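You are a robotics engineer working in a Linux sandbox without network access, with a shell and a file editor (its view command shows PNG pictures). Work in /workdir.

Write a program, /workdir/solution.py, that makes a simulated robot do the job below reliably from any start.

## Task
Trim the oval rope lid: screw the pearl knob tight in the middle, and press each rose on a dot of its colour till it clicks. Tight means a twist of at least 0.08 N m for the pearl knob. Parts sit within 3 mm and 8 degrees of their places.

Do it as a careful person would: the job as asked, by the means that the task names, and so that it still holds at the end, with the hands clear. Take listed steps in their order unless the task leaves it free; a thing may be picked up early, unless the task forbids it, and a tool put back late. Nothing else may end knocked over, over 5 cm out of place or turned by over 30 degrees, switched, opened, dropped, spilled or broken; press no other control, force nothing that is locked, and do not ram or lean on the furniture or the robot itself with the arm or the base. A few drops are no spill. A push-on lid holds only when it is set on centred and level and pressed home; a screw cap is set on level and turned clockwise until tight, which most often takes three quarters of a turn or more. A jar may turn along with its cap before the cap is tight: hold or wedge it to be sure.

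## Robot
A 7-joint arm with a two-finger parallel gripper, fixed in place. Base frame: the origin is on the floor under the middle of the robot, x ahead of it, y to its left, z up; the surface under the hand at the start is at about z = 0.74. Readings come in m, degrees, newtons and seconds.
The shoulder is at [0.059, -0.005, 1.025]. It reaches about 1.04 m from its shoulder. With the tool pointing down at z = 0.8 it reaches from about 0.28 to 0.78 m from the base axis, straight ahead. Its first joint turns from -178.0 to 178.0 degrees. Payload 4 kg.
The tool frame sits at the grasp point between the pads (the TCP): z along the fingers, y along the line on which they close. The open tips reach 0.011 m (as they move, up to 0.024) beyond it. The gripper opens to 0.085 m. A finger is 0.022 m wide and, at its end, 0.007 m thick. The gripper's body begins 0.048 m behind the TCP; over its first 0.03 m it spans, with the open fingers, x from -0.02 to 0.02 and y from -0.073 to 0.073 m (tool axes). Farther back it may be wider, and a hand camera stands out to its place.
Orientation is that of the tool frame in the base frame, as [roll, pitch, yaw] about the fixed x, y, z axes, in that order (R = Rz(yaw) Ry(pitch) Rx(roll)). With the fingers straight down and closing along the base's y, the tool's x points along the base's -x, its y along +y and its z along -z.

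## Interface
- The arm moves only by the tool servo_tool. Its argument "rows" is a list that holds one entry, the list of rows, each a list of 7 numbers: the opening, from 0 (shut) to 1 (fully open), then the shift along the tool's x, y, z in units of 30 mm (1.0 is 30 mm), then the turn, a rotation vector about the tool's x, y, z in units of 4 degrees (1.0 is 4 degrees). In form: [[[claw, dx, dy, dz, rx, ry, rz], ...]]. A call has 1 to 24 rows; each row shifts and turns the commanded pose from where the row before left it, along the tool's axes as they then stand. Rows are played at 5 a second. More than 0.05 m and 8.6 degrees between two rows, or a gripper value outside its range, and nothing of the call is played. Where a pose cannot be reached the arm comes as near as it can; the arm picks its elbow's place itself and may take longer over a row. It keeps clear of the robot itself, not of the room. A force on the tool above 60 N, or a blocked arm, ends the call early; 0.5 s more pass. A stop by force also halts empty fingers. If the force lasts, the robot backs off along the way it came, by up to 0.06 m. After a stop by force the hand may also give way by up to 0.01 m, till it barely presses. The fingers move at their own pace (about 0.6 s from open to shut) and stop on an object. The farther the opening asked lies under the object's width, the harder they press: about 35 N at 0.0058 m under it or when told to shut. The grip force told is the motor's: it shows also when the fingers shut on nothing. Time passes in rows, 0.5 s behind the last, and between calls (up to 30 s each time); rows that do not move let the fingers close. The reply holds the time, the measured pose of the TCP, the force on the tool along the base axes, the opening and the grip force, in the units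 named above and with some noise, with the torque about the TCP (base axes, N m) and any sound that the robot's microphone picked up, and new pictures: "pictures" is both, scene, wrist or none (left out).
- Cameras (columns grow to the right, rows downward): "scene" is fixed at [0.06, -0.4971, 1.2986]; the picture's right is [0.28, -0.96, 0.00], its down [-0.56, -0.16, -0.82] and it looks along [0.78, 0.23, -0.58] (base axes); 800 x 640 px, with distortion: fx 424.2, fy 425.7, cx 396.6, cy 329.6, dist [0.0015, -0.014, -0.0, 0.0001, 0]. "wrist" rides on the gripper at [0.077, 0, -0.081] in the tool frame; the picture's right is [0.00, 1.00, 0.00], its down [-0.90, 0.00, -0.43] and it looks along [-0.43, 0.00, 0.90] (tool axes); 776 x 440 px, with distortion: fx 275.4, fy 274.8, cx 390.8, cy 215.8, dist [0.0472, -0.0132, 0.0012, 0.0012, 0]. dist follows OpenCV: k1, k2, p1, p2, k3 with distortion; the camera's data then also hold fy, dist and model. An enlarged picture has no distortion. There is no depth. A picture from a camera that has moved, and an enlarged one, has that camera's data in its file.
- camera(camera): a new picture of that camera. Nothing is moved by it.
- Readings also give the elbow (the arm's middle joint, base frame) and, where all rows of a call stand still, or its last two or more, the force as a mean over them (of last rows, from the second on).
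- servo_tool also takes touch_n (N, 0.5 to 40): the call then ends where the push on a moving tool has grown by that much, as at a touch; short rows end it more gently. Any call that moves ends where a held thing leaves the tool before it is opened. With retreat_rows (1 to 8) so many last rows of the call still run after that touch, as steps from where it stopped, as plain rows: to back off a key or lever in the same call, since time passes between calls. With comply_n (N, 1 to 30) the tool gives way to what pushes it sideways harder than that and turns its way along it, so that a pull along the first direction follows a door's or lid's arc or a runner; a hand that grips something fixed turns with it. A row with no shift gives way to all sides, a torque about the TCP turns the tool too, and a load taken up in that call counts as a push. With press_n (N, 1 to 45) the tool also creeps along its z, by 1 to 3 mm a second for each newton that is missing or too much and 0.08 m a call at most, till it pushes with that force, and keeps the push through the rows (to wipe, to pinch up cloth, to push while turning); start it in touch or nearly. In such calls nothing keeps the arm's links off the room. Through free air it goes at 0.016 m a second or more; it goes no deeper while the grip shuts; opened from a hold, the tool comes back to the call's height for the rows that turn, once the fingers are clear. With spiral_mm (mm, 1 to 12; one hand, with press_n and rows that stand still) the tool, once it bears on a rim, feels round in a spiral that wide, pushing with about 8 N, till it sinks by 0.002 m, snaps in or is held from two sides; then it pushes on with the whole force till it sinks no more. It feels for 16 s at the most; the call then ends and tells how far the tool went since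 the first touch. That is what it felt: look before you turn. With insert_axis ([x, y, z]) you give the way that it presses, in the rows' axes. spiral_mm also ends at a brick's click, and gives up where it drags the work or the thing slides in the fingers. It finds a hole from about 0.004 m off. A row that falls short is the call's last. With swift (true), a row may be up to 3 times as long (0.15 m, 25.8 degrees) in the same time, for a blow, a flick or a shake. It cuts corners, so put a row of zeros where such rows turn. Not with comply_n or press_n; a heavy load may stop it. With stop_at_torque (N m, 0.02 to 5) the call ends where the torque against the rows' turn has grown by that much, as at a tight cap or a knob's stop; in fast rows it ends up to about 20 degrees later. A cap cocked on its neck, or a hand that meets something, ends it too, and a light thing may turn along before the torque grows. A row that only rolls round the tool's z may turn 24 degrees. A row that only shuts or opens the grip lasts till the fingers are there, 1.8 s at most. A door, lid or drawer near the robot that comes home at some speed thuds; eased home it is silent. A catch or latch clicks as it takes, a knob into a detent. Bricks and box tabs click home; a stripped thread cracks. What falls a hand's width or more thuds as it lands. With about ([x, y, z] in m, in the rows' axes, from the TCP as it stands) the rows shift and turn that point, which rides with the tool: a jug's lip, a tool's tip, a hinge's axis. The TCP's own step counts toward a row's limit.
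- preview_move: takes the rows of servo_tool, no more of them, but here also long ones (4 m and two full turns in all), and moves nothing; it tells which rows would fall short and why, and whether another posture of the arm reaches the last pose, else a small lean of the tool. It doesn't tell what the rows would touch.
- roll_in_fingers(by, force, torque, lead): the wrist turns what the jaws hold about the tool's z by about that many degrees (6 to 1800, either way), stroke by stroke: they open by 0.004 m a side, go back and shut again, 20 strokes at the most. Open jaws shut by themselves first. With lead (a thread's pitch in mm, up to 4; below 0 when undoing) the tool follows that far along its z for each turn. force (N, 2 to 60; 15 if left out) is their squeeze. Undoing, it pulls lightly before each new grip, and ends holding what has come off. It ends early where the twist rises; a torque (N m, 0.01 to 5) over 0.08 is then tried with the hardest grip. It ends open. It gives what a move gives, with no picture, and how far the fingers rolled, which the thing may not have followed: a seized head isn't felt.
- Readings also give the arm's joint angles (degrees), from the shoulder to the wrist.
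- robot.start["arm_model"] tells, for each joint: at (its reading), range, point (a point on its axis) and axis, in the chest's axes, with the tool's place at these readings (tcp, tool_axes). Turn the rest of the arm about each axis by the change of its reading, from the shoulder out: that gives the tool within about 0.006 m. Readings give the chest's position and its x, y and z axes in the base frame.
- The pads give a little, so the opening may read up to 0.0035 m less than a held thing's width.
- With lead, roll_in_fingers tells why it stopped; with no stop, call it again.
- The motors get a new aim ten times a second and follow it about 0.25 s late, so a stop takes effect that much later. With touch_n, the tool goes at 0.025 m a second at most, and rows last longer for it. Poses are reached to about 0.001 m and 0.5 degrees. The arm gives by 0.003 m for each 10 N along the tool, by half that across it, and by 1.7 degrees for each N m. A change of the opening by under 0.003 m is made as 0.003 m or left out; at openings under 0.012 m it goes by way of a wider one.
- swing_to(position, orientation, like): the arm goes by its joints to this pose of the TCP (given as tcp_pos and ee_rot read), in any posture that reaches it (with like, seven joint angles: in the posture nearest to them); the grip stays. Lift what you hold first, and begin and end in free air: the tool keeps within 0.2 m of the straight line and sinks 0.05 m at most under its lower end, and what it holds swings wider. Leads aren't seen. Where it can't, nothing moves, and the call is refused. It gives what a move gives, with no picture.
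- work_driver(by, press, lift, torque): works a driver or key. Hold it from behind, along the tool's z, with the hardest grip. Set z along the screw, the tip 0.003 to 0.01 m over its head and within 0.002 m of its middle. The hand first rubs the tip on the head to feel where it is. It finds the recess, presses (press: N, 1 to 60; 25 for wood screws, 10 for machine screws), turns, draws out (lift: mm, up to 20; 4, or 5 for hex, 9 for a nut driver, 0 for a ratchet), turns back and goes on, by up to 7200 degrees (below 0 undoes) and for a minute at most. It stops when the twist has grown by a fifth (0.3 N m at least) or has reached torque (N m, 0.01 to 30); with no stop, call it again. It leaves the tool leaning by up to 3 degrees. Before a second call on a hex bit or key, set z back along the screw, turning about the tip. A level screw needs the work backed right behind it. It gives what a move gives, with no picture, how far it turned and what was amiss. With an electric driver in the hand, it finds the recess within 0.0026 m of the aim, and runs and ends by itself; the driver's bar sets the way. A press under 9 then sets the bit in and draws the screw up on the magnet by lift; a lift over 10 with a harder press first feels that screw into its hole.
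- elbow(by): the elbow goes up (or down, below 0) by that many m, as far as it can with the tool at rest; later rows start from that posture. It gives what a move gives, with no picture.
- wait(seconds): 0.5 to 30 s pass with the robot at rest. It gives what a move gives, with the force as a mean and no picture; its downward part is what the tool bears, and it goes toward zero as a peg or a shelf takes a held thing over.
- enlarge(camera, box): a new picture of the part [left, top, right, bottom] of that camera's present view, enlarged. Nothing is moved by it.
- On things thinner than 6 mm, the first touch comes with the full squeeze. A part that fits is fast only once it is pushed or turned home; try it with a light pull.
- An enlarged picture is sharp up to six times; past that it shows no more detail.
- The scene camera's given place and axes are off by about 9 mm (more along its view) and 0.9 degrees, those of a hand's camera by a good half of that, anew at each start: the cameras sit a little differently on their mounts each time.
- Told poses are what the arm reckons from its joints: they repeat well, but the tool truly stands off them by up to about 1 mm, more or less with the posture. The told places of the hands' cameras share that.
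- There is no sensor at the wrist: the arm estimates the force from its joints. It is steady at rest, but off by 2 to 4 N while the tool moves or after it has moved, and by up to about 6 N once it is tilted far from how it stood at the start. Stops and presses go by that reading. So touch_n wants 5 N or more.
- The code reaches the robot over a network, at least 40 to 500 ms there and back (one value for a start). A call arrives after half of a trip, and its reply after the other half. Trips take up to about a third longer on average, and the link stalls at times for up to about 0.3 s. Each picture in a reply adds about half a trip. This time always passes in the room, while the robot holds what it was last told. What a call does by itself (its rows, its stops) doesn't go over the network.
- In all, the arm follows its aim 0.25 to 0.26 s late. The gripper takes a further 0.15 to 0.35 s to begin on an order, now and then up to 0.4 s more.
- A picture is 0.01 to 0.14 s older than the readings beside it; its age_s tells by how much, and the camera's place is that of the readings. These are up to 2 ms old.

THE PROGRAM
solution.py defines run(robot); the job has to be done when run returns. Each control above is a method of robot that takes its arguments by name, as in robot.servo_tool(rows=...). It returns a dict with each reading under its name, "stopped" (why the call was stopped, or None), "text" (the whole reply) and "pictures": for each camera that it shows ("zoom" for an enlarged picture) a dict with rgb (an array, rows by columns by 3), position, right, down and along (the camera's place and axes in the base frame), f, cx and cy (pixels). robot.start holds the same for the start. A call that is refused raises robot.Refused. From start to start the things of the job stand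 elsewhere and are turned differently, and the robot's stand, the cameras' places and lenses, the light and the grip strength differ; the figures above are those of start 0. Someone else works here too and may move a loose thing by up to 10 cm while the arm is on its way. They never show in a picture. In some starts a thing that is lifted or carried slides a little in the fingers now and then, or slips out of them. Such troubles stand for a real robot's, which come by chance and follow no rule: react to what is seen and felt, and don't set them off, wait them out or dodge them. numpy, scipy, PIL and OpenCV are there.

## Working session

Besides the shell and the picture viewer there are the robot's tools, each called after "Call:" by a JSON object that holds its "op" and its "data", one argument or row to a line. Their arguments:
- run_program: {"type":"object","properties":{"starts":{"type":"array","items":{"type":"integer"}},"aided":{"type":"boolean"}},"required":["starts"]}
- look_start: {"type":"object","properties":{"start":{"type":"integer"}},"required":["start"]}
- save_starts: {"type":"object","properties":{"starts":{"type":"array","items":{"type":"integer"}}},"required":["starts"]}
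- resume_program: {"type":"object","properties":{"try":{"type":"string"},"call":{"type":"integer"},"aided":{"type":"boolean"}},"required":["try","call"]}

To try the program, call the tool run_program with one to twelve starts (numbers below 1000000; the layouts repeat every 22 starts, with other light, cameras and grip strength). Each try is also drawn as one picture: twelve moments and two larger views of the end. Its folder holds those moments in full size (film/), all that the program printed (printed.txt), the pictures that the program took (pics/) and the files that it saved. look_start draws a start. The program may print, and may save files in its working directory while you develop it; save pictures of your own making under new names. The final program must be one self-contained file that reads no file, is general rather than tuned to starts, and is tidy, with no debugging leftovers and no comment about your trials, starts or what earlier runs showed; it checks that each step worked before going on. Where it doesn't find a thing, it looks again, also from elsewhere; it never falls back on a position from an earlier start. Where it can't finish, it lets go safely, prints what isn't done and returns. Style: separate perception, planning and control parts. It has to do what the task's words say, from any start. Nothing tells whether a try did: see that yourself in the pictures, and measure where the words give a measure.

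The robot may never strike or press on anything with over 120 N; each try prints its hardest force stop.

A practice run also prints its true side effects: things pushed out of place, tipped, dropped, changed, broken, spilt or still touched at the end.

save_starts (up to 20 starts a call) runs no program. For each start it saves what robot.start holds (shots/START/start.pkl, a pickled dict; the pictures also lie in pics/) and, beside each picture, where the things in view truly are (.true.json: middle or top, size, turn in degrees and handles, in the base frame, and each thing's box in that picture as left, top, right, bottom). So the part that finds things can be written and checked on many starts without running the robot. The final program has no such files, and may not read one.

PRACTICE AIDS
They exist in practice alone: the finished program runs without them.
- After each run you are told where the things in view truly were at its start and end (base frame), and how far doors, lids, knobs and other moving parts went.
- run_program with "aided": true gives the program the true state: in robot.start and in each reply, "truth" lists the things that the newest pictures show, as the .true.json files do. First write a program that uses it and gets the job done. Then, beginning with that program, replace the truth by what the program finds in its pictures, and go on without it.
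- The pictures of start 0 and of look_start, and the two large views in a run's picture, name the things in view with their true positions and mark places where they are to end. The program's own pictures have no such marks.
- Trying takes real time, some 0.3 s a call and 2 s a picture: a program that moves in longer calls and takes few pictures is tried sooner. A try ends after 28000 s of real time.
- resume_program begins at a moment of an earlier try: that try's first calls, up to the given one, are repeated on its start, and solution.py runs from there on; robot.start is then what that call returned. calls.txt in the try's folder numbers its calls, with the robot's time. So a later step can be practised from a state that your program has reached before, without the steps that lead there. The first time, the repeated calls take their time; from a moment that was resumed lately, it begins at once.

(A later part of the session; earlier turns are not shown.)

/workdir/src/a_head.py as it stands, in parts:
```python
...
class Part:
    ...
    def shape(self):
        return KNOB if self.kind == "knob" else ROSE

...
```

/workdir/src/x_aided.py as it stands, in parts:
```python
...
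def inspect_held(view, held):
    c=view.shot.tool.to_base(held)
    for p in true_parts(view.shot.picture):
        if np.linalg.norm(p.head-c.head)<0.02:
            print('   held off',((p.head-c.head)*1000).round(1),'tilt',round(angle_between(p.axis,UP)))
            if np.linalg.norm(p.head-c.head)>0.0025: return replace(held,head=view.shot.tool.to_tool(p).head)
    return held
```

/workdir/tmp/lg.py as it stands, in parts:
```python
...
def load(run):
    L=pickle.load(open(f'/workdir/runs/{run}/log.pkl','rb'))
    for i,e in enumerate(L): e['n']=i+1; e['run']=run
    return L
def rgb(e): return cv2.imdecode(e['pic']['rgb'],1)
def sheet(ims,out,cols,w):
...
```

View /workdir/runs/012_start0/film.png

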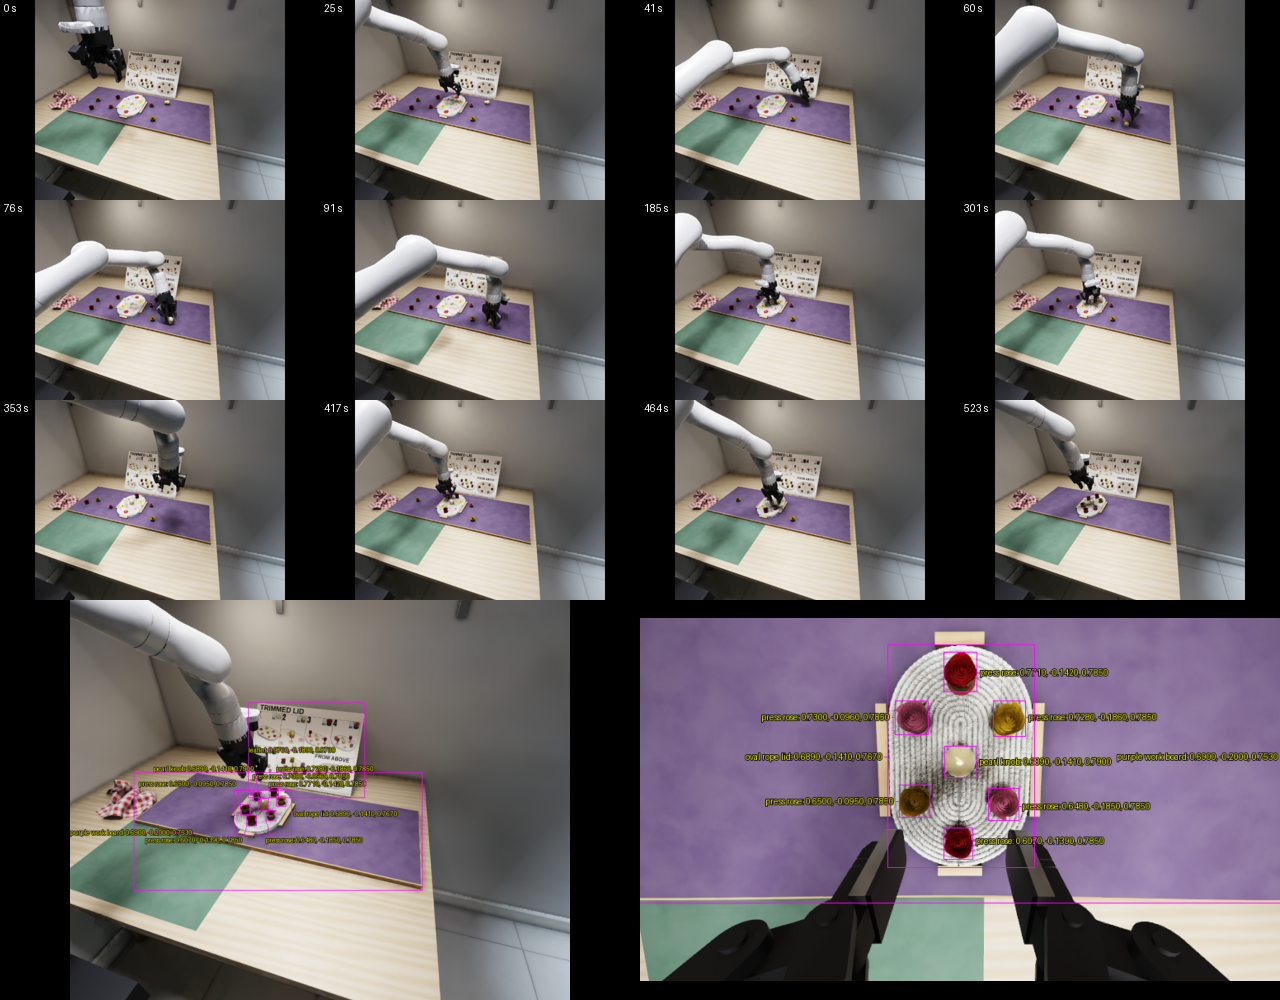

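Call:
{"op": "run_program", "data": {
  "starts": [2,3,4,5,6,7,8,9,10,11],
  "aided": true
}}

```text
start 2: the program ran to its end; ended at 485 s after 168 calls; force stops 0; side effects: none; picture: runs/013_start2/film.png
truly, at the start (base frame, m): press rose middle [0.789, 0.042, 0.768], turned -164.0 degrees; press rose middle [0.656, -0.197, 0.768], turned 2.0 degrees; press rose middle [0.67, 0.103, 0.768], turned 144.0 degrees; press rose middle [0.568, 0.028, 0.768], turned 109.0 degrees; press rose middle [0.716, 0.031, 0.768], turned -105.0 degrees; press rose middle [0.671, -0.526, 0.768], turned -99.0 degrees; pearl knob middle [0.682, -0.333, 0.769], turned -45.0 degrees; oval rope lid middle [0.69, -0.09, 0.767], turned 0.0 degrees
truly, at the end (base frame, m): press rose middle [0.772, -0.092, 0.785], turned -171.0 degrees; press rose middle [0.649, -0.134, 0.785], turned 89.0 degrees; press rose middle [0.729, -0.136, 0.785], turned 123.0 degrees; press rose middle [0.608, -0.088, 0.785], turned 169.0 degrees; press rose middle [0.731, -0.046, 0.785], turned -178.0 degrees; press rose middle [0.651, -0.044, 0.785], turned -73.0 degrees; pearl knob middle [0.69, -0.09, 0.79], turned -13.0 degrees; oval rope lid middle [0.69, -0.09, 0.767], turned -1.0 degrees; purple work board middle [0.69, -0.15, 0.753], turned -90.0 degrees; leaflet middle [0.973, -0.21, 0.873], turned -90.0 degrees
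setbacks 0

start 3: the program ran to its end; ended at 492 s after 166 calls; force stops 0; side effects: none; picture: runs/013_start3/film.png
truly, at the start (base frame, m): press rose middle [0.721, 0.02, 0.768], turned -40.0 degrees; press rose middle [0.661, -0.252, 0.768], turned -165.0 degrees; press rose middle [0.585, 0.046, 0.768], turned 26.0 degrees; press rose middle [0.675, 0.206, 0.768], turned 101.0 degrees; press rose middle [0.715, -0.249, 0.768], turned -75.0 degrees; press rose middle [0.751, -0.476, 0.768], turned 6.0 degrees; pearl knob middle [0.704, -0.314, 0.769], turned -77.0 degrees; oval rope lid middle [0.69, -0.09, 0.767], turned 0.0 degrees; purple work board middle [0.69, -0.15, 0.753], turned -90.0 degrees
truly, at the end (base frame, m): press rose middle [0.771, -0.088, 0.785], turned -135.0 degrees; press rose middle [0.65, -0.136, 0.785], turned -147.0 degrees; press rose middle [0.73, -0.134, 0.785], turned 45.0 degrees; press rose middle [0.607, -0.092, 0.785], turned 72.0 degrees; press rose middle [0.728, -0.044, 0.785], turned -48.0 degrees; press rose middle [0.648, -0.046, 0.785], turned 82.0 degrees; pearl knob middle [0.689, -0.09, 0.79], turned 4.0 degrees; oval rope lid middle [0.689, -0.09, 0.767], turned 1.0 degrees; purple work board middle [0.69, -0.15, 0.753], turned -90.0 degrees; leaflet middle [0.972, -0.15, 0.873], turned -88.0 degrees
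setbacks 0

start 4: the program ran to its end; ended at 466 s after 151 calls; force stops 0; side effects: none; picture: runs/013_start4/film.png
truly, at the start (base frame, m): press rose middle [0.638, 0.213, 0.768], turned -88.0 degrees; press rose middle [0.626, -0.011, 0.768], turned -71.0 degrees; press rose middle [0.61, 0.272, 0.768], turned 155.0 degrees; press rose middle [0.557, 0.361, 0.768], turned 126.0 degrees; press rose middle [0.719, 0.27, 0.768], turned 93.0 degrees; press rose middle [0.717, -0.224, 0.768], turned 59.0 degrees; pearl knob middle [0.771, -0.081, 0.769], turned -72.0 degrees; oval rope lid middle [0.69, 0.11, 0.767], turned 0.0 degrees
truly, at the end (base frame, m): press rose middle [0.772, 0.111, 0.785], turned -167.0 degrees; press rose middle [0.65, 0.065, 0.785], turned 5.0 degrees; press rose middle [0.73, 0.066, 0.785], turned 120.0 degrees; press rose middle [0.608, 0.109, 0.785], turned 99.0 degrees; press rose middle [0.729, 0.156, 0.785], turned 86.0 degrees; press rose middle [0.649, 0.155, 0.785], turned 83.0 degrees; pearl knob middle [0.69, 0.11, 0.79], turned 24.0 degrees; oval rope lid middle [0.69, 0.11, 0.767], turned 0.0 degrees; purple work board middle [0.69, 0.05, 0.753], turned -90.0 degrees; leaflet middle [0.967, -0.035, 0.873], turned -90.0 degrees
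setbacks 0

start 5: the program ran to its end; ended at 478 s after 162 calls; force stops 0; side effects: none; picture: runs/013_start5/film.png
truly, at the start (base frame, m): press rose middle [0.712, -0.033, 0.768], turned -32.0 degrees; press rose middle [0.831, -0.073, 0.768], turned -18.0 degrees; press rose middle [0.658, 0.398, 0.768], turned 25.0 degrees; press rose middle [0.575, 0.24, 0.768], turned 112.0 degrees; press rose middle [0.636, 0.222, 0.768], turned 42.0 degrees; press rose middle [0.596, -0.08, 0.768], turned -128.0 degrees; pearl knob middle [0.78, -0.111, 0.769], turned 103.0 degrees
truly, at the end (base frame, m): press rose middle [0.771, 0.109, 0.785], turned -22.0 degrees; press rose middle [0.649, 0.064, 0.785], turned -22.0 degrees; press rose middle [0.649, 0.154, 0.785], turned 0.0 degrees; press rose middle [0.607, 0.109, 0.785], turned 82.0 degrees; press rose middle [0.729, 0.154, 0.785], turned -34.0 degrees; press rose middle [0.729, 0.064, 0.785], turned -92.0 degrees; pearl knob middle [0.689, 0.109, 0.79], turned -158.0 degrees; oval rope lid middle [0.689, 0.109, 0.767], turned 0.0 degrees; purple work board middle [0.69, 0.05, 0.753], turned -90.0 degrees; leaflet middle [0.973, 0.03, 0.873], turned -92.0 degrees
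setbacks 0

start 6: the program ran to its end; ended at 489 s after 159 calls; force stops 0; side effects: none; picture: runs/013_start6/film.png
truly, at the start (base frame, m): press rose middle [0.679, -0.039, 0.768], turned -18.0 degrees; press rose middle [0.756, -0.126, 0.768], turned 171.0 degrees; press rose middle [0.579, 0.317, 0.768], turned 110.0 degrees; press rose middle [0.618, 0.442, 0.768], turned -106.0 degrees; press rose middle [0.648, 0.283, 0.768], turned -132.0 degrees; press rose middle [0.766, -0.242, 0.768], turned 26.0 degrees; pearl knob middle [0.733, -0.014, 0.769], turned 10.0 degrees
truly, at the end (base frame, m): press rose middle [0.773, 0.109, 0.785], turned -1.0 degrees; press rose middle [0.65, 0.066, 0.785], turned -172.0 degrees; press rose middle [0.73, 0.065, 0.785], turned 75.0 degrees; press rose middle [0.609, 0.112, 0.785], turned -134.0 degrees; press rose middle [0.732, 0.155, 0.785], turned -148.0 degrees; press rose middle [0.652, 0.156, 0.785], turned 50.0 degrees; pearl knob middle [0.691, 0.11, 0.79], turned 23.0 degrees; oval rope lid middle [0.691, 0.11, 0.767], turned -1.0 degrees; purple work board middle [0.69, 0.05, 0.753], turned -90.0 degrees; leaflet middle [0.975, 0.118, 0.873], turned -92.0 degrees
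setbacks 1

start 7: the program ran to its end; ended at 486 s after 171 calls; force stops 0; side effects: none; picture: runs/013_start7/film.png
truly, at the start (base frame, m): press rose middle [0.77, 0.098, 0.768], turned -166.0 degrees; press rose middle [0.709, -0.159, 0.768], turned 90.0 degrees; press rose middle [0.632, 0.282, 0.768], turned 176.0 degrees; press rose middle [0.552, 0.09, 0.768], turned 28.0 degrees; press rose middle [0.704, 0.126, 0.768], turned 21.0 degrees; press rose middle [0.665, -0.43, 0.768], turned 87.0 degrees; pearl knob middle [0.619, -0.256, 0.769], turned 100.0 degrees; oval rope lid middle [0.69, -0.04, 0.767], turned 0.0 degrees; purple work board middle [0.69, -0.1, 0.753], turned -90.0 degrees
truly, at the end (base frame, m): press rose middle [0.771, -0.038, 0.785], turned -176.0 degrees; press rose middle [0.65, -0.086, 0.785], turned 162.0 degrees; press rose middle [0.648, 0.004, 0.785], turned 147.0 degrees; press rose middle [0.607, -0.042, 0.785], turned -37.0 degrees; press rose middle [0.728, 0.006, 0.785], turned 23.0 degrees; press rose middle [0.73, -0.084, 0.785], turned 120.0 degrees; pearl knob middle [0.689, -0.04, 0.79], turned -166.0 degrees; oval rope lid middle [0.689, -0.04, 0.767], turned 1.0 degrees; purple work board middle [0.69, -0.1, 0.753], turned -90.0 degrees; leaflet middle [0.968, -0.115, 0.873], turned -91.0 degrees
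setbacks 0

start 8: the program ran to its end; ended at 494 s after 177 calls; force stops 0; side effects: none; picture: runs/013_start8/film.png
truly, at the start (base frame, m): press rose middle [0.672, -0.201, 0.768], turned 28.0 degrees; press rose middle [0.77, -0.294, 0.768], turned -16.0 degrees; press rose middle [0.69, 0.17, 0.768], turned 73.0 degrees; press rose middle [0.597, 0.223, 0.768], turned 82.0 degrees; press rose middle [0.617, 0.062, 0.768], turned -109.0 degrees; press rose middle [0.812, -0.452, 0.768], turned 122.0 degrees; pearl knob middle [0.66, -0.28, 0.769], turned 60.0 degrees; napkin middle [0.625, 0.412, 0.759], its own corners [[0.63, 0.525, 0.741], [0.667, 0.433, 0.741], [0.585, 0.319, 0.741], [0.54, 0.472, 0.741]], 33% lying open
truly, at the end (base frame, m): press rose middle [0.771, -0.089, 0.785], turned 112.0 degrees; press rose middle [0.649, -0.135, 0.785], turned 2.0 degrees; press rose middle [0.729, -0.134, 0.785], turned 42.0 degrees; press rose middle [0.607, -0.09, 0.785], turned 54.0 degrees; press rose middle [0.729, -0.044, 0.785], turned -112.0 degrees; press rose middle [0.649, -0.045, 0.785], turned 133.0 degrees; pearl knob middle [0.689, -0.09, 0.79], turned -17.0 degrees; oval rope lid middle [0.689, -0.09, 0.767], turned 1.0 degrees; purple work board middle [0.69, -0.15, 0.753], turned -90.0 degrees; leaflet middle [0.965, -0.151, 0.873], turned -90.0 degrees
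setbacks 0

start 9: the program ran to its end; ended at 481 s after 165 calls; force stops 0; side effects: none; picture: runs/013_start9/film.png
truly, at the start (base frame, m): press rose middle [0.676, 0.133, 0.768], turned -112.0 degrees; press rose middle [0.754, -0.18, 0.768], turned -92.0 degrees; press rose middle [0.56, 0.158, 0.768], turned 99.0 degrees; press rose middle [0.651, 0.286, 0.768], turned -14.0 degrees; press rose middle [0.629, -0.192, 0.768], turned 14.0 degrees; press rose middle [0.732, -0.435, 0.768], turned 163.0 degrees; pearl knob middle [0.686, -0.241, 0.769], turned -13.0 degrees; napkin middle [0.626, 0.462, 0.759], its own corners [[0.63, 0.575, 0.741], [0.667, 0.483, 0.741], [0.585, 0.369, 0.741], [0.54, 0.522, 0.741]], 33% lying open
truly, at the end (base frame, m): press rose middle [0.771, -0.042, 0.785], turned -125.0 degrees; press rose middle [0.73, 0.004, 0.785], turned -70.0 degrees; press rose middle [0.728, -0.086, 0.785], turned 33.0 degrees; press rose middle [0.607, -0.038, 0.785], turned -48.0 degrees; press rose middle [0.648, -0.084, 0.785], turned 37.0 degrees; press rose middle [0.65, 0.006, 0.785], turned -152.0 degrees; pearl knob middle [0.689, -0.04, 0.79], turned 8.0 degrees; oval rope lid middle [0.689, -0.04, 0.767], turned -1.0 degrees; purple work board middle [0.69, -0.1, 0.753], turned -90.0 degrees; leaflet middle [0.97, -0.083, 0.873], turned -90.0 degrees
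setbacks 0

start 10: the program ran to its end; ended at 444 s after 161 calls; force stops 0; side effects: none; picture: runs/013_start10/film.png
truly, at the start (base frame, m): press rose middle [0.727, 0.021, 0.768], turned -132.0 degrees; press rose middle [0.652, -0.425, 0.768], turned 114.0 degrees; press rose middle [0.548, -0.006, 0.768], turned -157.0 degrees; press rose middle [0.729, 0.139, 0.768], turned 154.0 degrees; press rose middle [0.629, -0.001, 0.768], turned -85.0 degrees; press rose middle [0.597, -0.368, 0.768], turned 104.0 degrees; pearl knob middle [0.809, -0.362, 0.769], turned 51.0 degrees; napkin middle [0.625, 0.362, 0.759], its own corners [[0.63, 0.475, 0.741], [0.667, 0.383, 0.741], [0.585, 0.269, 0.741], [0.54, 0.422, 0.741]], 33% lying open
truly, at the end (base frame, m): press rose middle [0.773, -0.14, 0.785], turned -142.0 degrees; press rose middle [0.651, -0.185, 0.785], turned 157.0 degrees; press rose middle [0.651, -0.095, 0.785], turned -96.0 degrees; press rose middle [0.609, -0.14, 0.785], turned 131.0 degrees; press rose middle [0.731, -0.095, 0.785], turned -82.0 degrees; press rose middle [0.731, -0.185, 0.785], turned 130.0 degrees; pearl knob middle [0.691, -0.14, 0.79], turned 172.0 degrees; oval rope lid middle [0.691, -0.14, 0.767], turned 0.0 degrees; purple work board middle [0.69, -0.2, 0.753], turned -90.0 degrees; leaflet middle [0.973, -0.188, 0.873], turned -90.0 degrees
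setbacks 0

start 11: the program ran to its end; ended at 489 s after 166 calls; force stops 0; side effects: none; picture: runs/013_start11/film.png
truly, at the start (base frame, m): press rose middle [0.722, -0.249, 0.768], turned 32.0 degrees; press rose middle [0.763, -0.322, 0.768], turned 63.0 degrees; press rose middle [0.721, 0.18, 0.768], turned -173.0 degrees; press rose middle [0.705, 0.054, 0.768], turned -173.0 degrees; press rose middle [0.765, 0.02, 0.768], turned -2.0 degrees; press rose middle [0.685, -0.529, 0.768], turned 76.0 degrees; pearl knob middle [0.649, -0.396, 0.769], turned -78.0 degrees; oval rope lid middle [0.69, -0.14, 0.767], turned 0.0 degrees; purple work board middle [0.69, -0.2, 0.753], turned -90.0 degrees
truly, at the end (base frame, m): press rose middle [0.771, -0.139, 0.785], turned 115.0 degrees; press rose middle [0.65, -0.186, 0.785], turned 85.0 degrees; press rose middle [0.649, -0.096, 0.785], turned 169.0 degrees; press rose middle [0.607, -0.141, 0.785], turned 165.0 degrees; press rose middle [0.729, -0.095, 0.785], turned 13.0 degrees; press rose middle [0.73, -0.185, 0.785], turned 53.0 degrees; pearl knob middle [0.689, -0.14, 0.79], turned -16.0 degrees; oval rope lid middle [0.689, -0.14, 0.767], turned 1.0 degrees; purple work board middle [0.69, -0.2, 0.753], turned -90.0 degrees; leaflet middle [0.974, -0.13, 0.873], turned -91.0 degrees
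setbacks 0
```

```bash
cd /workdir; for r in runs/012_start1 runs/013_*; do echo "== $r"; grep -hE "SETBACK|held off|  dot |  gap|pressed|  spiral" $r/trace.txt | tr -s ' ' | sed "s/\['heard: snap'\]/SNAP/; s/pressed 45//; s/held off/\nH/" | tr '\n' ' ' | sed 's/ H/\nH/g' | grep -v '^ *$' | cut -c1-150; grep -h "fit/screw_knob {" $r/trace.txt | grep -o "'fingers rolled.*" | cut -c1-90| tr '\n' ' '; echo; done
```

```text
== runs/012_start1
H [-0.2 -0.5 0.5] tilt 0  dot 0 [-0.8 -0.5 0. ]  gap [0.3 0.5 5.9]  spiral [-1.2 -0.4 5.9]  
H [-0.4 -0.5 -0.3] tilt 0  dot 1 [ 0.4 -1.5 0. ]  gap [-0.3 0.2 5.3]   SNAP [-1.2 -0.1 -0.1]  
H [ 1.1 0.1 -0.2] tilt 0  dot 2 [0.2 3.9 0. ]  gap [ 0.2 -0. 6. ]   SNAP [-0.4 -0.5 -0.1]  
H [ 0.4 -0.2 -0. ] tilt 0  dot 3 {}  gap [ 1. -1. 6.9]   SNAP [ 0.3 -2.7 -0.4]  
H [-0.1 -1.4 -0.5] tilt 0  dot 4 [-0.2 -1.2 0. ]  gap [0.3 0.2 5.6]   SNAP [-1.4 -1.3 -0.2]  
H [-0.5 -1.1 1. ] tilt 1  dot 5 [-1. -1.7 0. ]  gap [-0.6 -0.5 1.1]   SNAP [ 0.2 -0.4 -0.6]  
H [ 0.2 -0. 0.1] tilt 0  dot 6 [0.8 0.6 0. ]  gap [-0.5 -0.3 1. ]   SNAP [-0.3 -0.2 -0.3] 
'fingers rolled: 900.0', 'strokes: 6'] 'fingers rolled: 720.0', 'strokes: 5'] 'fingers rolled: 501.0', 'strokes: 5', 'stopped: the twist at the wrist rose to the torque 
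== runs/013_start10
H [-0.7 -0.5 -0. ] tilt 0  dot 0 [-1.1 -0. 0. ]  gap [-0.6 0.5 7. ]  spiral [-0.8 -1.5 5.9]  
H [ 0.5 -1.7 1.1] tilt 0  dot 1 [-0.1 -1.2 0. ]  gap [-0.2 0.3 6.1]   SNAP [0.1 0.1 0. ]  
H [ 0.6 -1.1 1. ] tilt 0  dot 2 [2.1 1. 0. ]  gap [ 0.6 -0.2 6.9]   SNAP [-1.3 -0. -0.1]  
H [ 0.4 -0.9 1.1] tilt 0  dot 3 [-0.2 -0.5 0. ]  gap [-0.6 -0.3 5.3]   SNAP [-1.4 0.1 -0.2]  
H [-0.2 -1.3 0.8] tilt 0  dot 4 [-0.2 0.9 0. ]  gap [-0.3 -0.4 1. ]   SNAP [-0.5 -0.8 -0.1]  
H [-0.5 -1.1 0.6] tilt 0  dot 5 {}  gap [0.4 0.4 6.7]   SNAP [-1.2 0.2 0. ]  
H [-1.3 -1.3 0.5] tilt 0  dot 6 {}  gap [ 0.4 -0.1 5.4]   SNAP [-0. -0.1 -0.3] 
'fingers rolled: 900.0', 'strokes: 6'] 'fingers rolled: 720.0', 'strokes: 5'] 'fingers rolled: 501.0', 'strokes: 5', 'stopped: the twist at the wrist rose to the torque 
== runs/013_start11
H [-1.2 -0.9 -0.2] tilt 1  dot 0 [-0.6 -0.2 0. ]  gap [1.2 0.1 5.9]  spiral [-0.1 -0.2 5.5]  
H [-0.9 -0.8 -0.1] tilt 0  dot 1 [-0.7 -2. 0. ]  gap [ 0.5 -0.1 1.1]   SNAP [ 1.1 -0. -0.2]  
H [ 0.1 -1. -0. ] tilt 1  dot 2 [0.6 4. 0. ]  gap [-0.7 0.7 1.3]   SNAP [-0.2 0.3 -0.2]  
H [-0.5 -0.6 -0.2] tilt 0  dot 3 [ 1.3 -3.2 0. ]  gap [0.3 0.1 1.1]   SNAP [ 0.5 0.3 -0.1]  
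H [-0.7 -0.6 -0.8] tilt 0  dot 4 [-2.6 2.1 0. ]  gap [ 0.6 -0.3 4.5]   SNAP [ 1.6 -0.8 -0.3]  
H [-0. -1.1 0.3] tilt 0  dot 5 [1.7 0.2 0. ]  gap [-0. 0. 0.9]   SNAP [ 0.8 -0.4 -0.4]  
H [ 0.6 -1.1 -0.1] tilt 0  dot 6 {}  gap [ 1.8 -0.8 7.5]   SNAP [-1.5 -2.1 -0.6] 
'fingers rolled: 900.0', 'strokes: 6'] 'fingers rolled: 720.0', 'strokes: 5'] 'fingers rolled: 541.0', 'strokes: 6', 'stopped: the twist at the wrist rose to the torque 
== runs/013_start2
H [-0.8 -0.1 0.6] tilt 0  dot 0 [-0.7 -0.3 0. ]  gap [ 0.2 -0. 8.5]  spiral [2.4 0.6 6.1]  
H [ 0.3 -1. 1.2] tilt 0  dot 1 [-0. -2. 0.]  gap [ 0.6 -0.2 1.5]   SNAP [ 1.5 -0.4 -0. ]  
H [ 0.9 -0.8 1.5] tilt 1  dot 2 [0. 4.3 0. ]  gap [ 1.2 -0.7 0.8]   SNAP [ 1.4 -0.6 -0.6]  
H [ 1.4 -0.6 1.1] tilt 0  dot 3 [ 0.9 -3.3 0. ]  gap [-0.2 0.1 1.1]   SNAP [ 0.8 -0.1 -0.5]  
H [ 0.9 -0.5 0.7] tilt 1  dot 4 [-1.7 2.5 0. ]  gap [ 0.2 -0.4 1.1]   SNAP [ 1.3 -0.4 -0.4]  
H [ 0.1 -0.7 0.7] tilt 1  dot 5 [-0.3 -2. 0. ]  gap [ 0.8 -0.2 1.3]   SNAP [ 1.6 -0.2 -0.1]  
H [-1.1 -0.9 -0. ] tilt 0  dot 6 {}  gap [0.4 0.1 7.6]   SNAP [ 5.3 1.6 -0. ] 
'fingers rolled: 900.0', 'strokes: 6'] 'fingers rolled: 720.0', 'strokes: 5'] 'fingers rolled: 541.0', 'strokes: 6', 'stopped: the twist at the wrist rose to the torque 
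== runs/013_start3
H [-0.1 -1.4 0.5] tilt 1  dot 0 [-1.3 -0.3 0. ]  gap [1.6 0.2 6.4]  spiral [1.8 1.1 6.2]  
H [ 0.3 -0.2 1.2] tilt 6  dot 1 {}  gap [ 1. -0.8 0.9]   SNAP [ 2. 0.3 -2.3]  
H [ 0.9 -1.3 -0.2] tilt 1  dot 2 {}  gap [ 1.1 -0.1 6. ]   SNAP [ 2. 0.7 -0.2]  
H [-0. -1.1 0.5] tilt 0  dot 3 [0.9 1. 0. ]  gap [ 0.3 -0.2 1.1]   SNAP [ 0.9 0.4 -0.3]  
H [-0.9 -0.6 -0.1] tilt 0  dot 4 [-0.5 -0.8 0. ]  gap [ 1. -0. 1.1]   SNAP [ 1.5 0.1 -0.4]  
H [ 0.5 -0.9 0.5] tilt 1  dot 5 [-0.2 -1. 0. ]  gap [ 0.5 0.7 -0.1]   SNAP [ 0.5 0.7 -0.1]  
H [-1.1 -1.1 -0.1] tilt 0  dot 6 [0.4 0.1 0. ]  gap [0.7 0.9 4.7]   SNAP [-0.1 0.7 -0.3] 
'fingers rolled: 900.0', 'strokes: 6'] 'fingers rolled: 720.0', 'strokes: 5'] 'fingers rolled: 541.0', 'strokes: 6', 'stopped: the twist at the wrist rose to the torque 
== runs/013_start4
H [ 0.1 -1.3 0.5] tilt 1  dot 0 [-1.1 -0.2 0. ]  gap [-0.4 -0.4 6.1]  spiral [-0.5 0.4 6.1]  
H [ 1.1 -1.3 0.2] tilt 0  dot 1 [ 0.1 -1.7 0. ]  gap [-0.3 0.1 6. ]   SNAP [-2.2 0. 0. ]  
H [ 0.1 -1.3 0.2] tilt 0  dot 2 [0.6 3.9 0. ]  gap [-0.4 -0.3 5.3]   SNAP [-1.1 -0.1 -0. ]  
H [ 0.2 -0.5 -0.5] tilt 1  dot 3 [ 0.9 -3.1 0. ]  gap [-0.2 -0.2 5.8]   SNAP [-3.3 0.7 -0.3]  
H [-1.4 -0.8 0.5] tilt 0  dot 4 [-0.5 -0.2 0. ]  gap [ 0.3 -0.2 0.9]   SNAP [ 0.6 0.4 -0.2]  
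H [ 0.7 -0.9 0.3] tilt 1  dot 5 [-0. 2.2 0. ]  gap [-0. -0.7 5.7]   SNAP [-1.2 -0.2 -0.2]  
H [ 0. -1.7 0.1] tilt 1  dot 6 [-1.3 -1.8 0. ]  gap [-0.3 0.1 4.9]   SNAP [-0.3 0.4 -0.2] 
'fingers rolled: 900.0', 'strokes: 6'] 'fingers rolled: 720.0', 'strokes: 5'] 'fingers rolled: 541.0', 'strokes: 6', 'stopped: the twist at the wrist rose to the torque 
== runs/013_start5
H [-0.7 -0.9 -0.3] tilt 1  dot 0 [-0.9 -0.5 0. ]  gap [0.6 0.8 6.7]  spiral [-0.4 0.7 6.5]  
H [ 0.2 -1.2 0.4] tilt 0  dot 1 [-0.4 -1.8 0. ]  gap [0.1 0.5 0.8]   SNAP [ 0.9 1.1 -0.1]  
H [ 0.1 -0.4 0.4] tilt 0  dot 2 [1.4 4. 0. ]  gap [-0.3 -0.6 4.6]   SNAP [ 0.6 0.2 -0.3]  
H [ 0.6 0.2 -0. ] tilt 0  dot 3 [ 0.3 -1.9 0. ]  gap [-0.4 0.3 1. ]   SNAP [ 0.2 0.5 -0.3]  
H [ 0.3 -1. -0.7] tilt 0  dot 4 [-0.3 0.4 0. ]  gap [0.1 0.3 5.2]   SNAP [-1.7 -0.2 -0.2]  
H [-0.9 -0.7 0.6] tilt 1  dot 5 [-1. -1.2 0. ]  gap [-0.2 0.3 1.1]   SNAP [ 0.6 0.8 -0.6]  
H [ 0.5 -0.1 0.3] tilt 0  dot 6 [-0.2 -0.2 0. ]  gap [0.2 1. 5.6]   SNAP [-0.5 0.9 0. ] 
'fingers rolled: 900.0', 'strokes: 6'] 'fingers rolled: 720.0', 'strokes: 5'] 'fingers rolled: 541.0', 'strokes: 6', 'stopped: the twist at the wrist rose to the torque 
== runs/013_start6
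H [ 0.2 -1.5 0.7] tilt 0  dot 0 [-0.6 -0.5 0. ]  gap [0.5 0.2 5.6]  spiral [-0.9 -0.9 5.5] SETBACK the red rose is not where it was  
H [-0.2 -1.5 0. ] tilt 1  dot 1 [-0.6 -2. 0. ]  gap [0.8 0.7 6. ]   SNAP [ 0.1 -0.4 -0.1]  
H [ 0.6 -0.6 -0.1] tilt 0  dot 2 [0.8 3.5 0. ]  gap [0. 0.4 6.2]   SNAP [-0.2 -0.1 -0.3]  
H [ 0.3 -0.7 -0.1] tilt 0  dot 3 [ 1.5 -2.4 0. ]  gap [-0.9 0.5 5.6]   SNAP [-1. -0.6 -0.1]  
H [-0.6 -1.3 -0.3] tilt 0  dot 4 [-2. 2.2 0. ]  gap [ 0.4 -0. 5.2]   SNAP [ 0.3 -0.5 -0.1]  
H [ 0.8 -0.4 0.3] tilt 0  dot 5 [ 0.1 -1.8 0. ]  gap [-0.2 -0.2 5.8]   SNAP [ 0.1 -0.1 -0.3]  
H [ 0.3 -0.8 0.4] tilt 0  dot 6 [2.6 1.7 0. ]  gap [ 0.1 -0.6 0.9]   SNAP [ 0.3 -0.8 -0.2] 
'fingers rolled: 900.0', 'strokes: 6'] 'fingers rolled: 720.0', 'strokes: 5'] 'fingers rolled: 541.0', 'strokes: 6', 'stopped: the twist at the wrist rose to the torque 
== runs/013_start7
H [-0. -1.1 1.2] tilt 1  dot 0 [-0.7 -0.6 0. ]  gap [0.6 0.3 6.2]  spiral [-0.7 0.9 6.1]  
H [-0.1 -0. 1.7] tilt 0  dot 1 [-0.5 -1.7 0. ]  gap [0.1 0.3 1.1]   SNAP [ 0.6 0.4 -0.1]  
H [ 1.1 -0.7 1.6] tilt 0  dot 2 [1.2 4.1 0. ]  gap [-0. -0.2 5.3]   SNAP [-1.4 -3. -0.5]  
H [ 0.5 -0.7 1.7] tilt 0  dot 3 [-1.5 -1.7 0. ]  gap [0.1 0.6 1. ]   SNAP [ 0.3 0.5 -0.2]  
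H [-0.3 -0.8 1.8] tilt 0  dot 4 [ 1.4 -1.5 0. ]  gap [-0.1 0.4 1.3]   SNAP [ 0.4 1. -0. ]  
H [-0.1 -1. 2.3] tilt 1  dot 5 [0.6 1.5 0. ]  gap [-0.4 -1.1 5.3]   SNAP [-2. -0.8 -0.8]  
H [-0. -0.9 2. ] tilt 0  dot 6 [-1. -1.1 0. ]  gap [-0.4 0.1 4.5]   SNAP [-1.6 0.2 -0.3] 
'fingers rolled: 900.0', 'strokes: 6'] 'fingers rolled: 720.0', 'strokes: 5'] 'fingers rolled: 501.0', 'strokes: 5', 'stopped: the twist at the wrist rose to the torque 
== runs/013_start8
H [-0.4 -0.8 -0.2] tilt 1  dot 0 [-1.2 -0.2 0. ]  gap [0.7 0.9 6.3]  spiral [0.6 0.5 6.3]  
H [-0. -0.8 0.8] tilt 0  dot 1 {}  gap [ 0.6 -0.4 1.3]   SNAP [ 1.4 -0.5 0. ]  
H [ 0.5 -1.4 0.1] tilt 0  dot 2 [0. 0.9 0. ]  gap [-0.2 0.9 1.2]   SNAP [0.4 0.7 0. ]  
H [-0.7 -0.7 0.7] tilt 0  dot 3 {}  gap [-0.3 -0.2 0.9]   SNAP [ 0.9 -0.3 -0.4]  
H [-0.5 -1. 0.1] tilt 0  dot 4 {}  gap [ 0.7 -0.1 1.3]   SNAP [ 1.2 -0.1 -0.1]  
H [ 0.6 -1.3 0.9] tilt 0  dot 5 {}  gap [-0.5 0. 1. ]   SNAP [ 0.6 -0.3 -0.5]  
H [-0.4 -1.7 -0.3] tilt 0  dot 6 {}  gap [0.3 0.1 1.2]   SNAP [ 1.1 -0.1 0.2] 
'fingers rolled: 900.0', 'strokes: 6'] 'fingers rolled: 720.0', 'strokes: 5'] 'fingers rolled: 541.0', 'strokes: 6', 'stopped: the twist at the wrist rose to the torque 
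== runs/013_start9
H [-1. -1.1 0.6] tilt 0  dot 0 [-0.7 -0.1 0. ]  gap [ 0.8 -0.1 6.2]  spiral [ 2.9 -0.5 6.1]  
H [-0.2 -1.2 1.2] tilt 0  dot 1 {}  gap [-0.1 0.6 7.6]   SNAP [-0.1 -2.2 -0.3]  
H [ 0.3 -1. 0.7] tilt 0  dot 2 [0.3 1.9 0. ]  gap [-0.9 -0.6 1.5]   SNAP [ 0.1 -0.4 -0.1]  
H [ 0.4 -1.1 1. ] tilt 0  dot 3 {}  gap [0.2 0.4 7.4]   SNAP [ 0.4 -3.4 -0.1]  
H [-0.7 -1.8 -0.3] tilt 0  dot 4 {}  gap [ 0. -0.2 6.9]   SNAP [-0.7 -1.1 -0.2]  
H [ 0.5 -0.9 0.6] tilt 0  dot 5 {}  gap [ 0.1 -0.6 7.5]   SNAP [-1.5 -3.2 -0.4]  
H [-1.1 -1.3 0.7] tilt 0  dot 6 {}  gap [ 1.3 -1.2 1.1]   SNAP [ 2. -1.3 -0.4] 
'fingers rolled: 900.0', 'strokes: 6'] 'fingers rolled: 720.0', 'strokes: 5'] 'fingers rolled: 541.0', 'strokes: 6', 'stopped: the twist at the wrist rose to the torque 
```

```bash
cd /workdir; python3 - <<'E'
import sys; sys.path.insert(0,'tmp')
import lg,glob,os
runs=['012_start0','012_start1']+[f'013_start{i}' for i in range(2,12)]
ims=[]
for r in runs:
    L=lg.load(r)
    e=[e for e in L if 'pic' in e][2 if int(r.split('start')[1])%2 else 1]
    ims.append((lg.rgb(e),f"{r} #{e['n']}"))
lg.sheet(ims,'tmp/m.png',3,640)
ims=[]
for r in runs:
    L=lg.load(r)
    sel=[e for e in L if 'pic' in e and 'line_up' in e['tag'] and e['name']=='enlarge']
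    for e in [sel[0],sel[-7],sel[-5],sel[-3],sel[-1]]:
        im=lg.rgb(e); w=im.shape[1]
        ims.append((im[:,w//2-220:w//2+220],f"{r[4:]} #{e['n']} {e['tool'][1]:.0f}/{e['tool'][2]:.0f}"))
lg.sheet(ims,'tmp/s.png',10,200)
E
```

```text
(no output)
```

View /workdir/tmp/m.png

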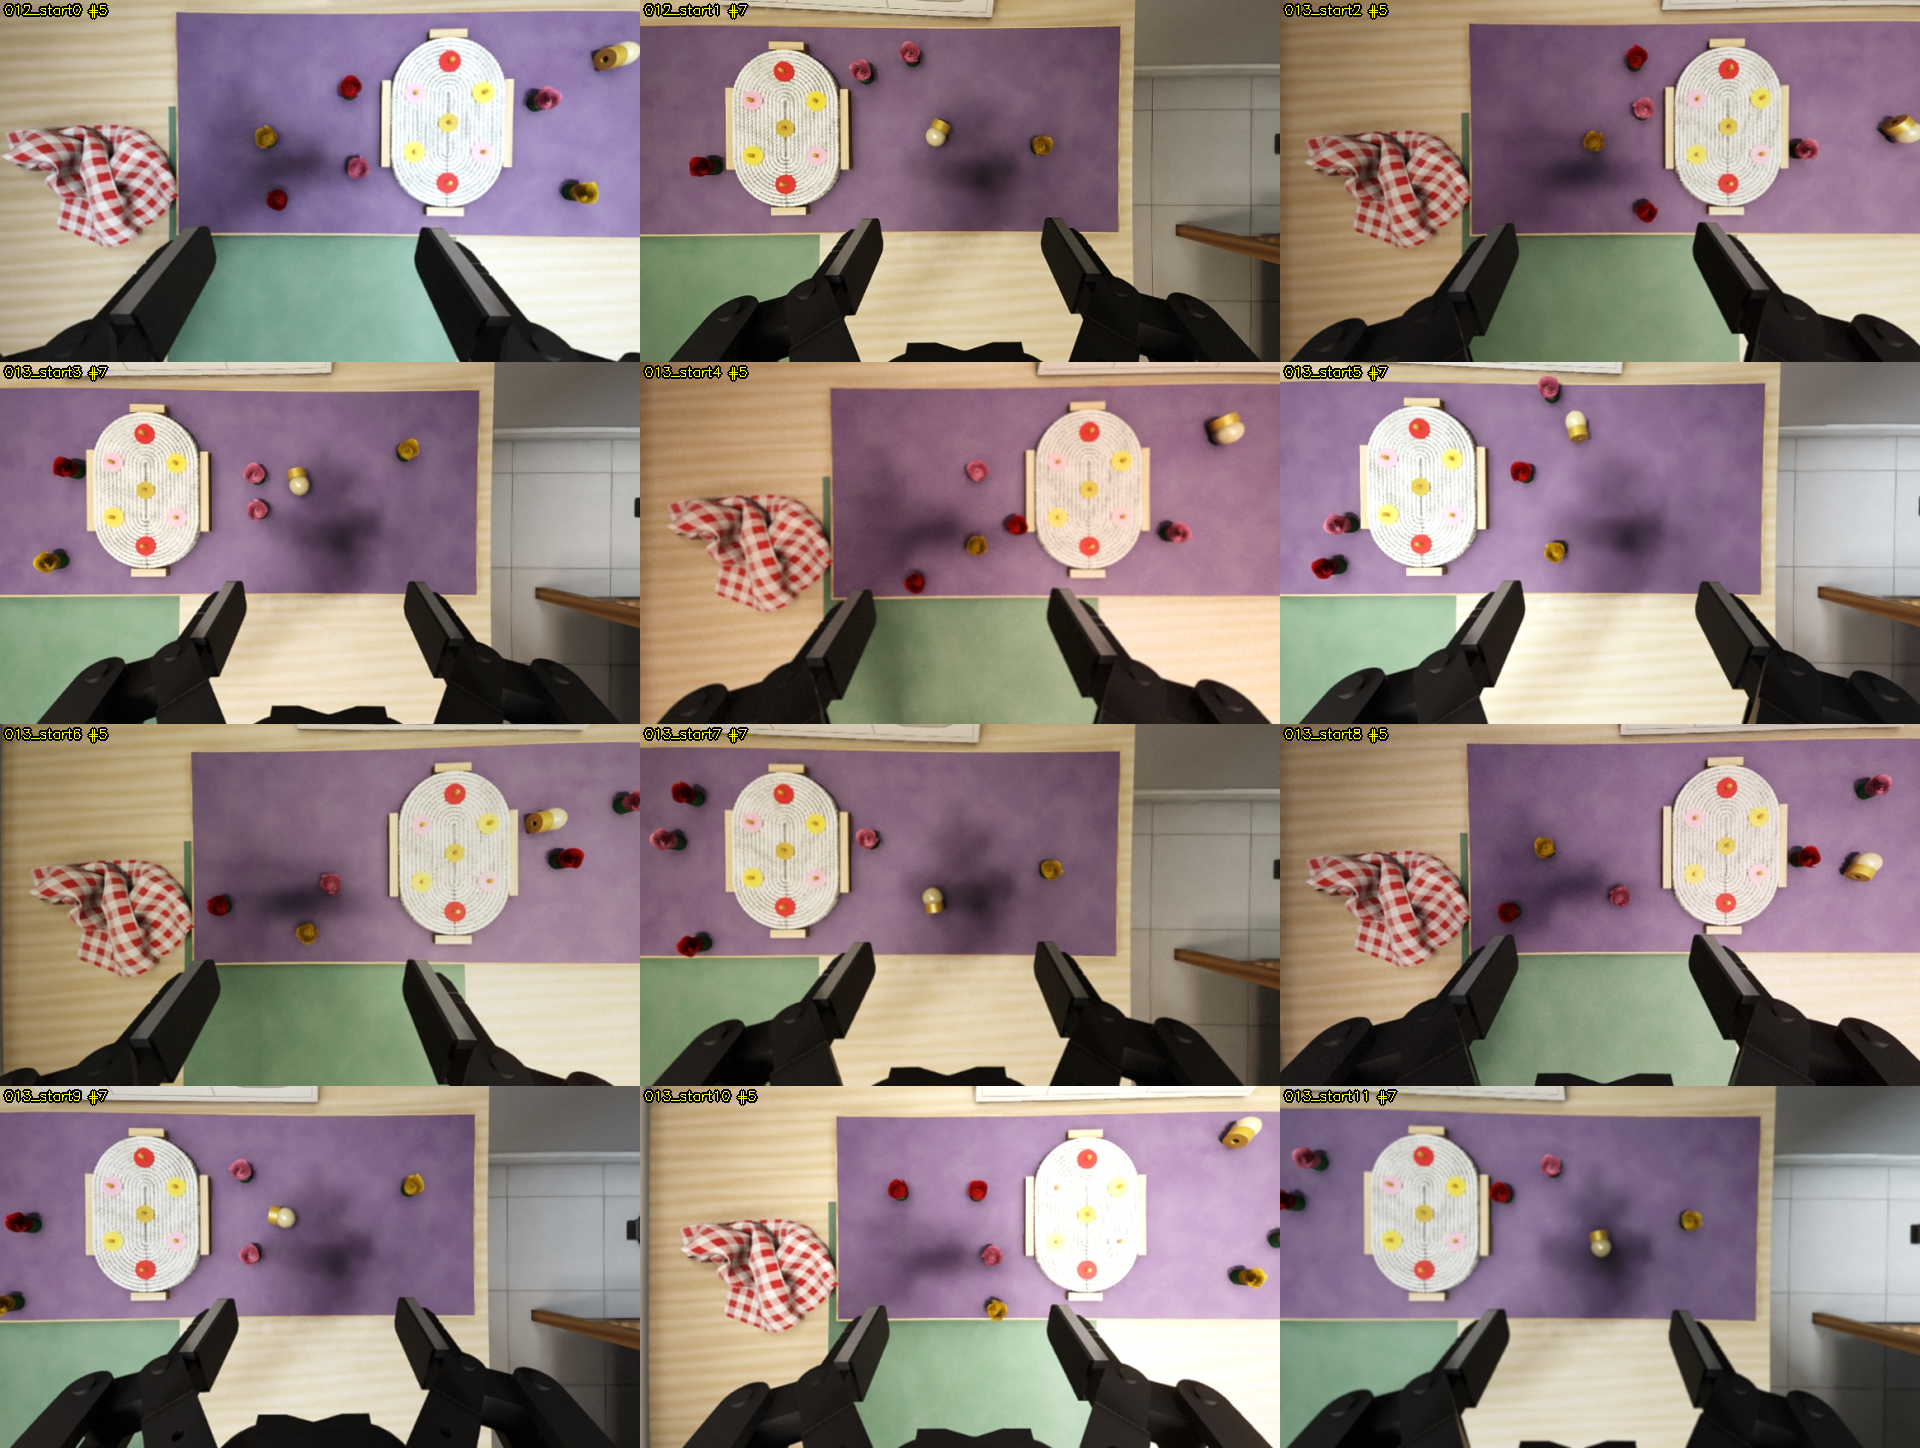

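View /workdir/tmp/s.png

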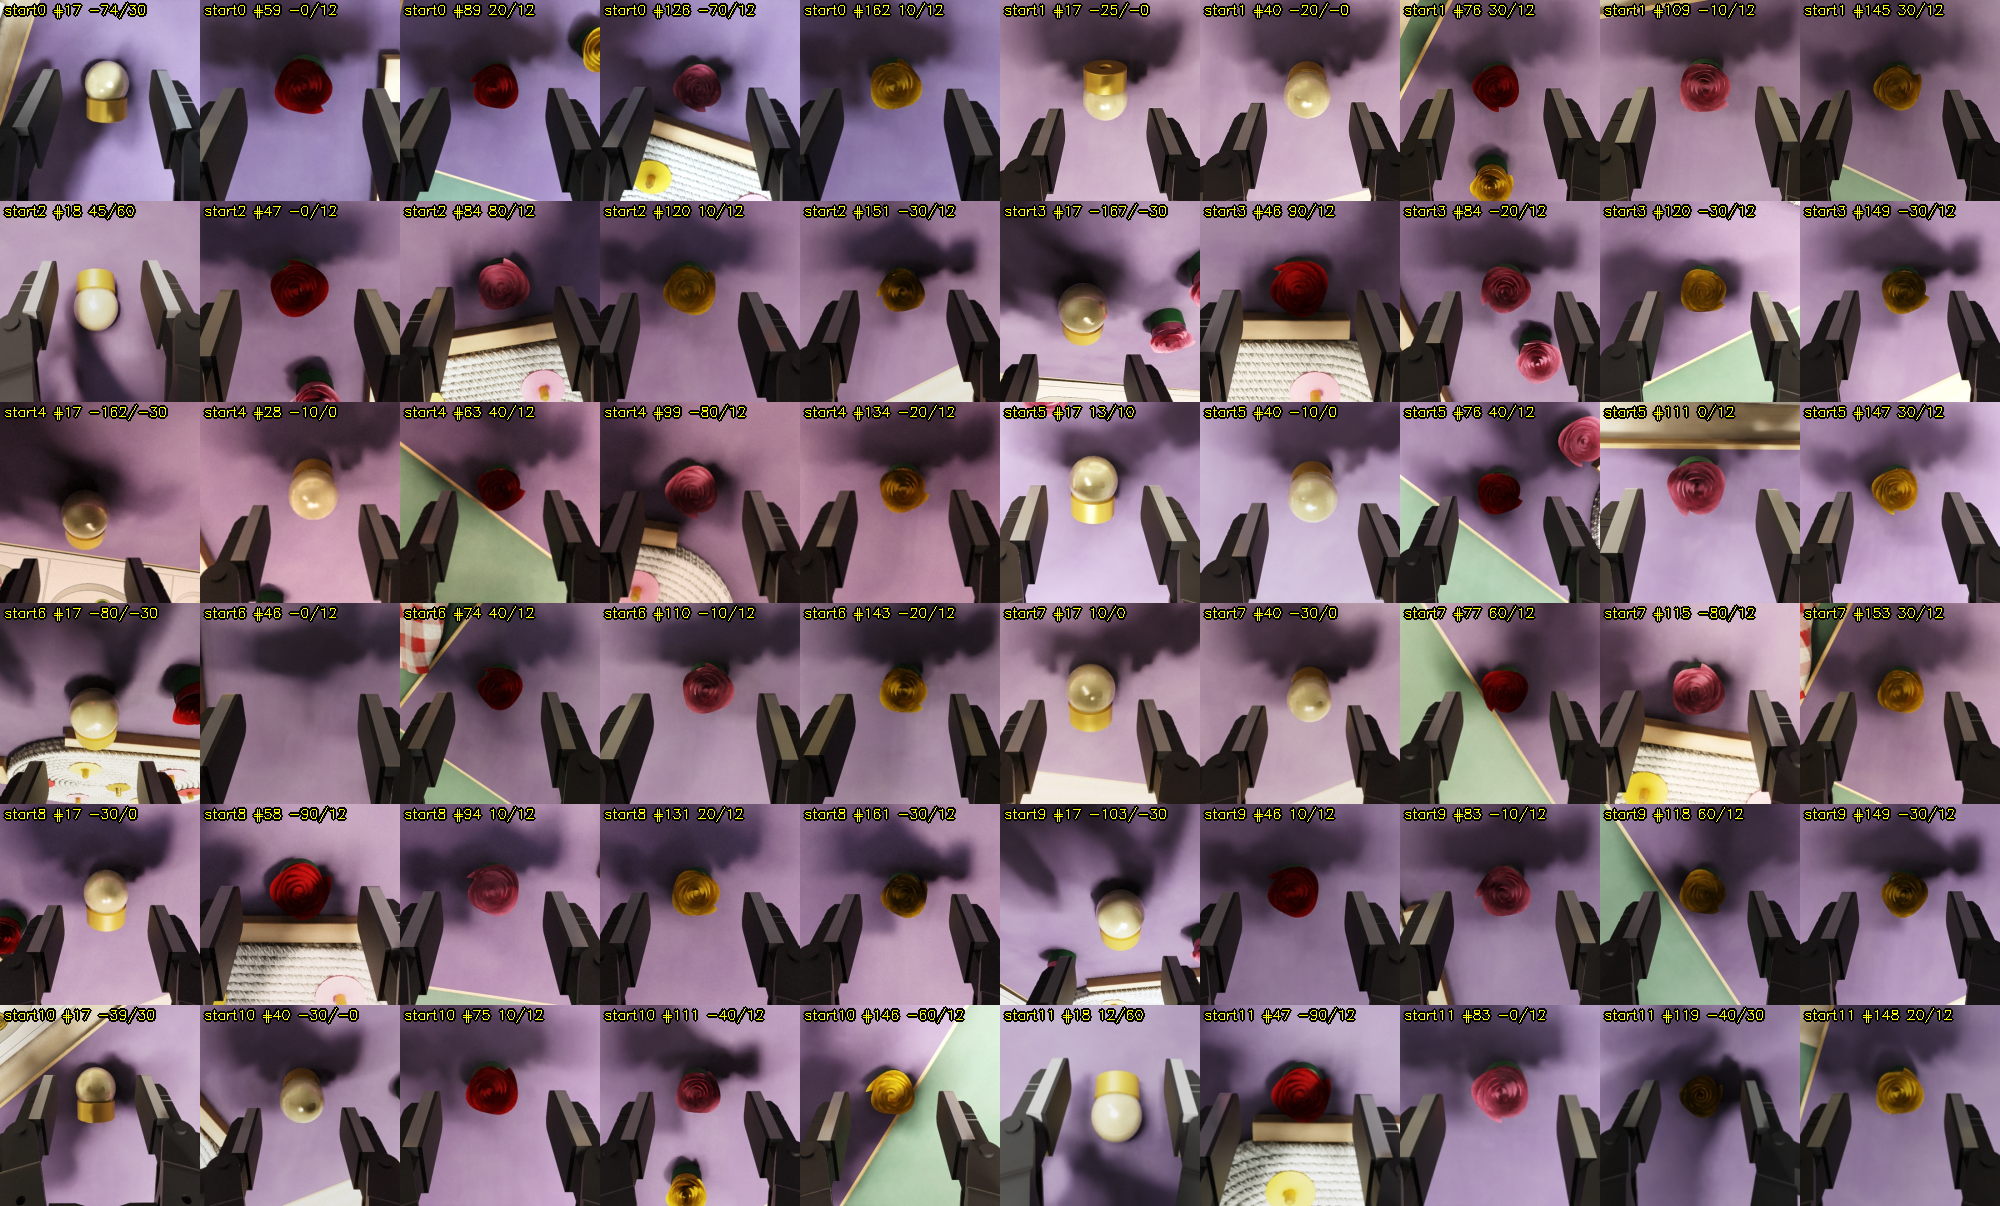

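```bash
cd /workdir; python3 - <<'E'
import sys; sys.path.insert(0,'tmp')
import lg,glob,os
runs=['012_start0','013_start3','013_start4','013_start8','013_start9','013_start10']
ims=[]
for r in runs:
    L=lg.load(r)
    sel=[e for e in L if 'pic' in e and 'bring_onto' in e['tag'] and e['name']=='enlarge']
    for e in [sel[0],sel[1],sel[3],sel[4],sel[6]]:
        im=lg.rgb(e); w=im.shape[1]
        ims.append((im[:,w//2-220:w//2+220],f"{r[4:]} #{e['n']} {e['tool'][1]:.0f}/{e['tool'][2]:.0f}"))
lg.sheet(ims,'tmp/s.png',6,320)
E
```

```text
(no output)
```

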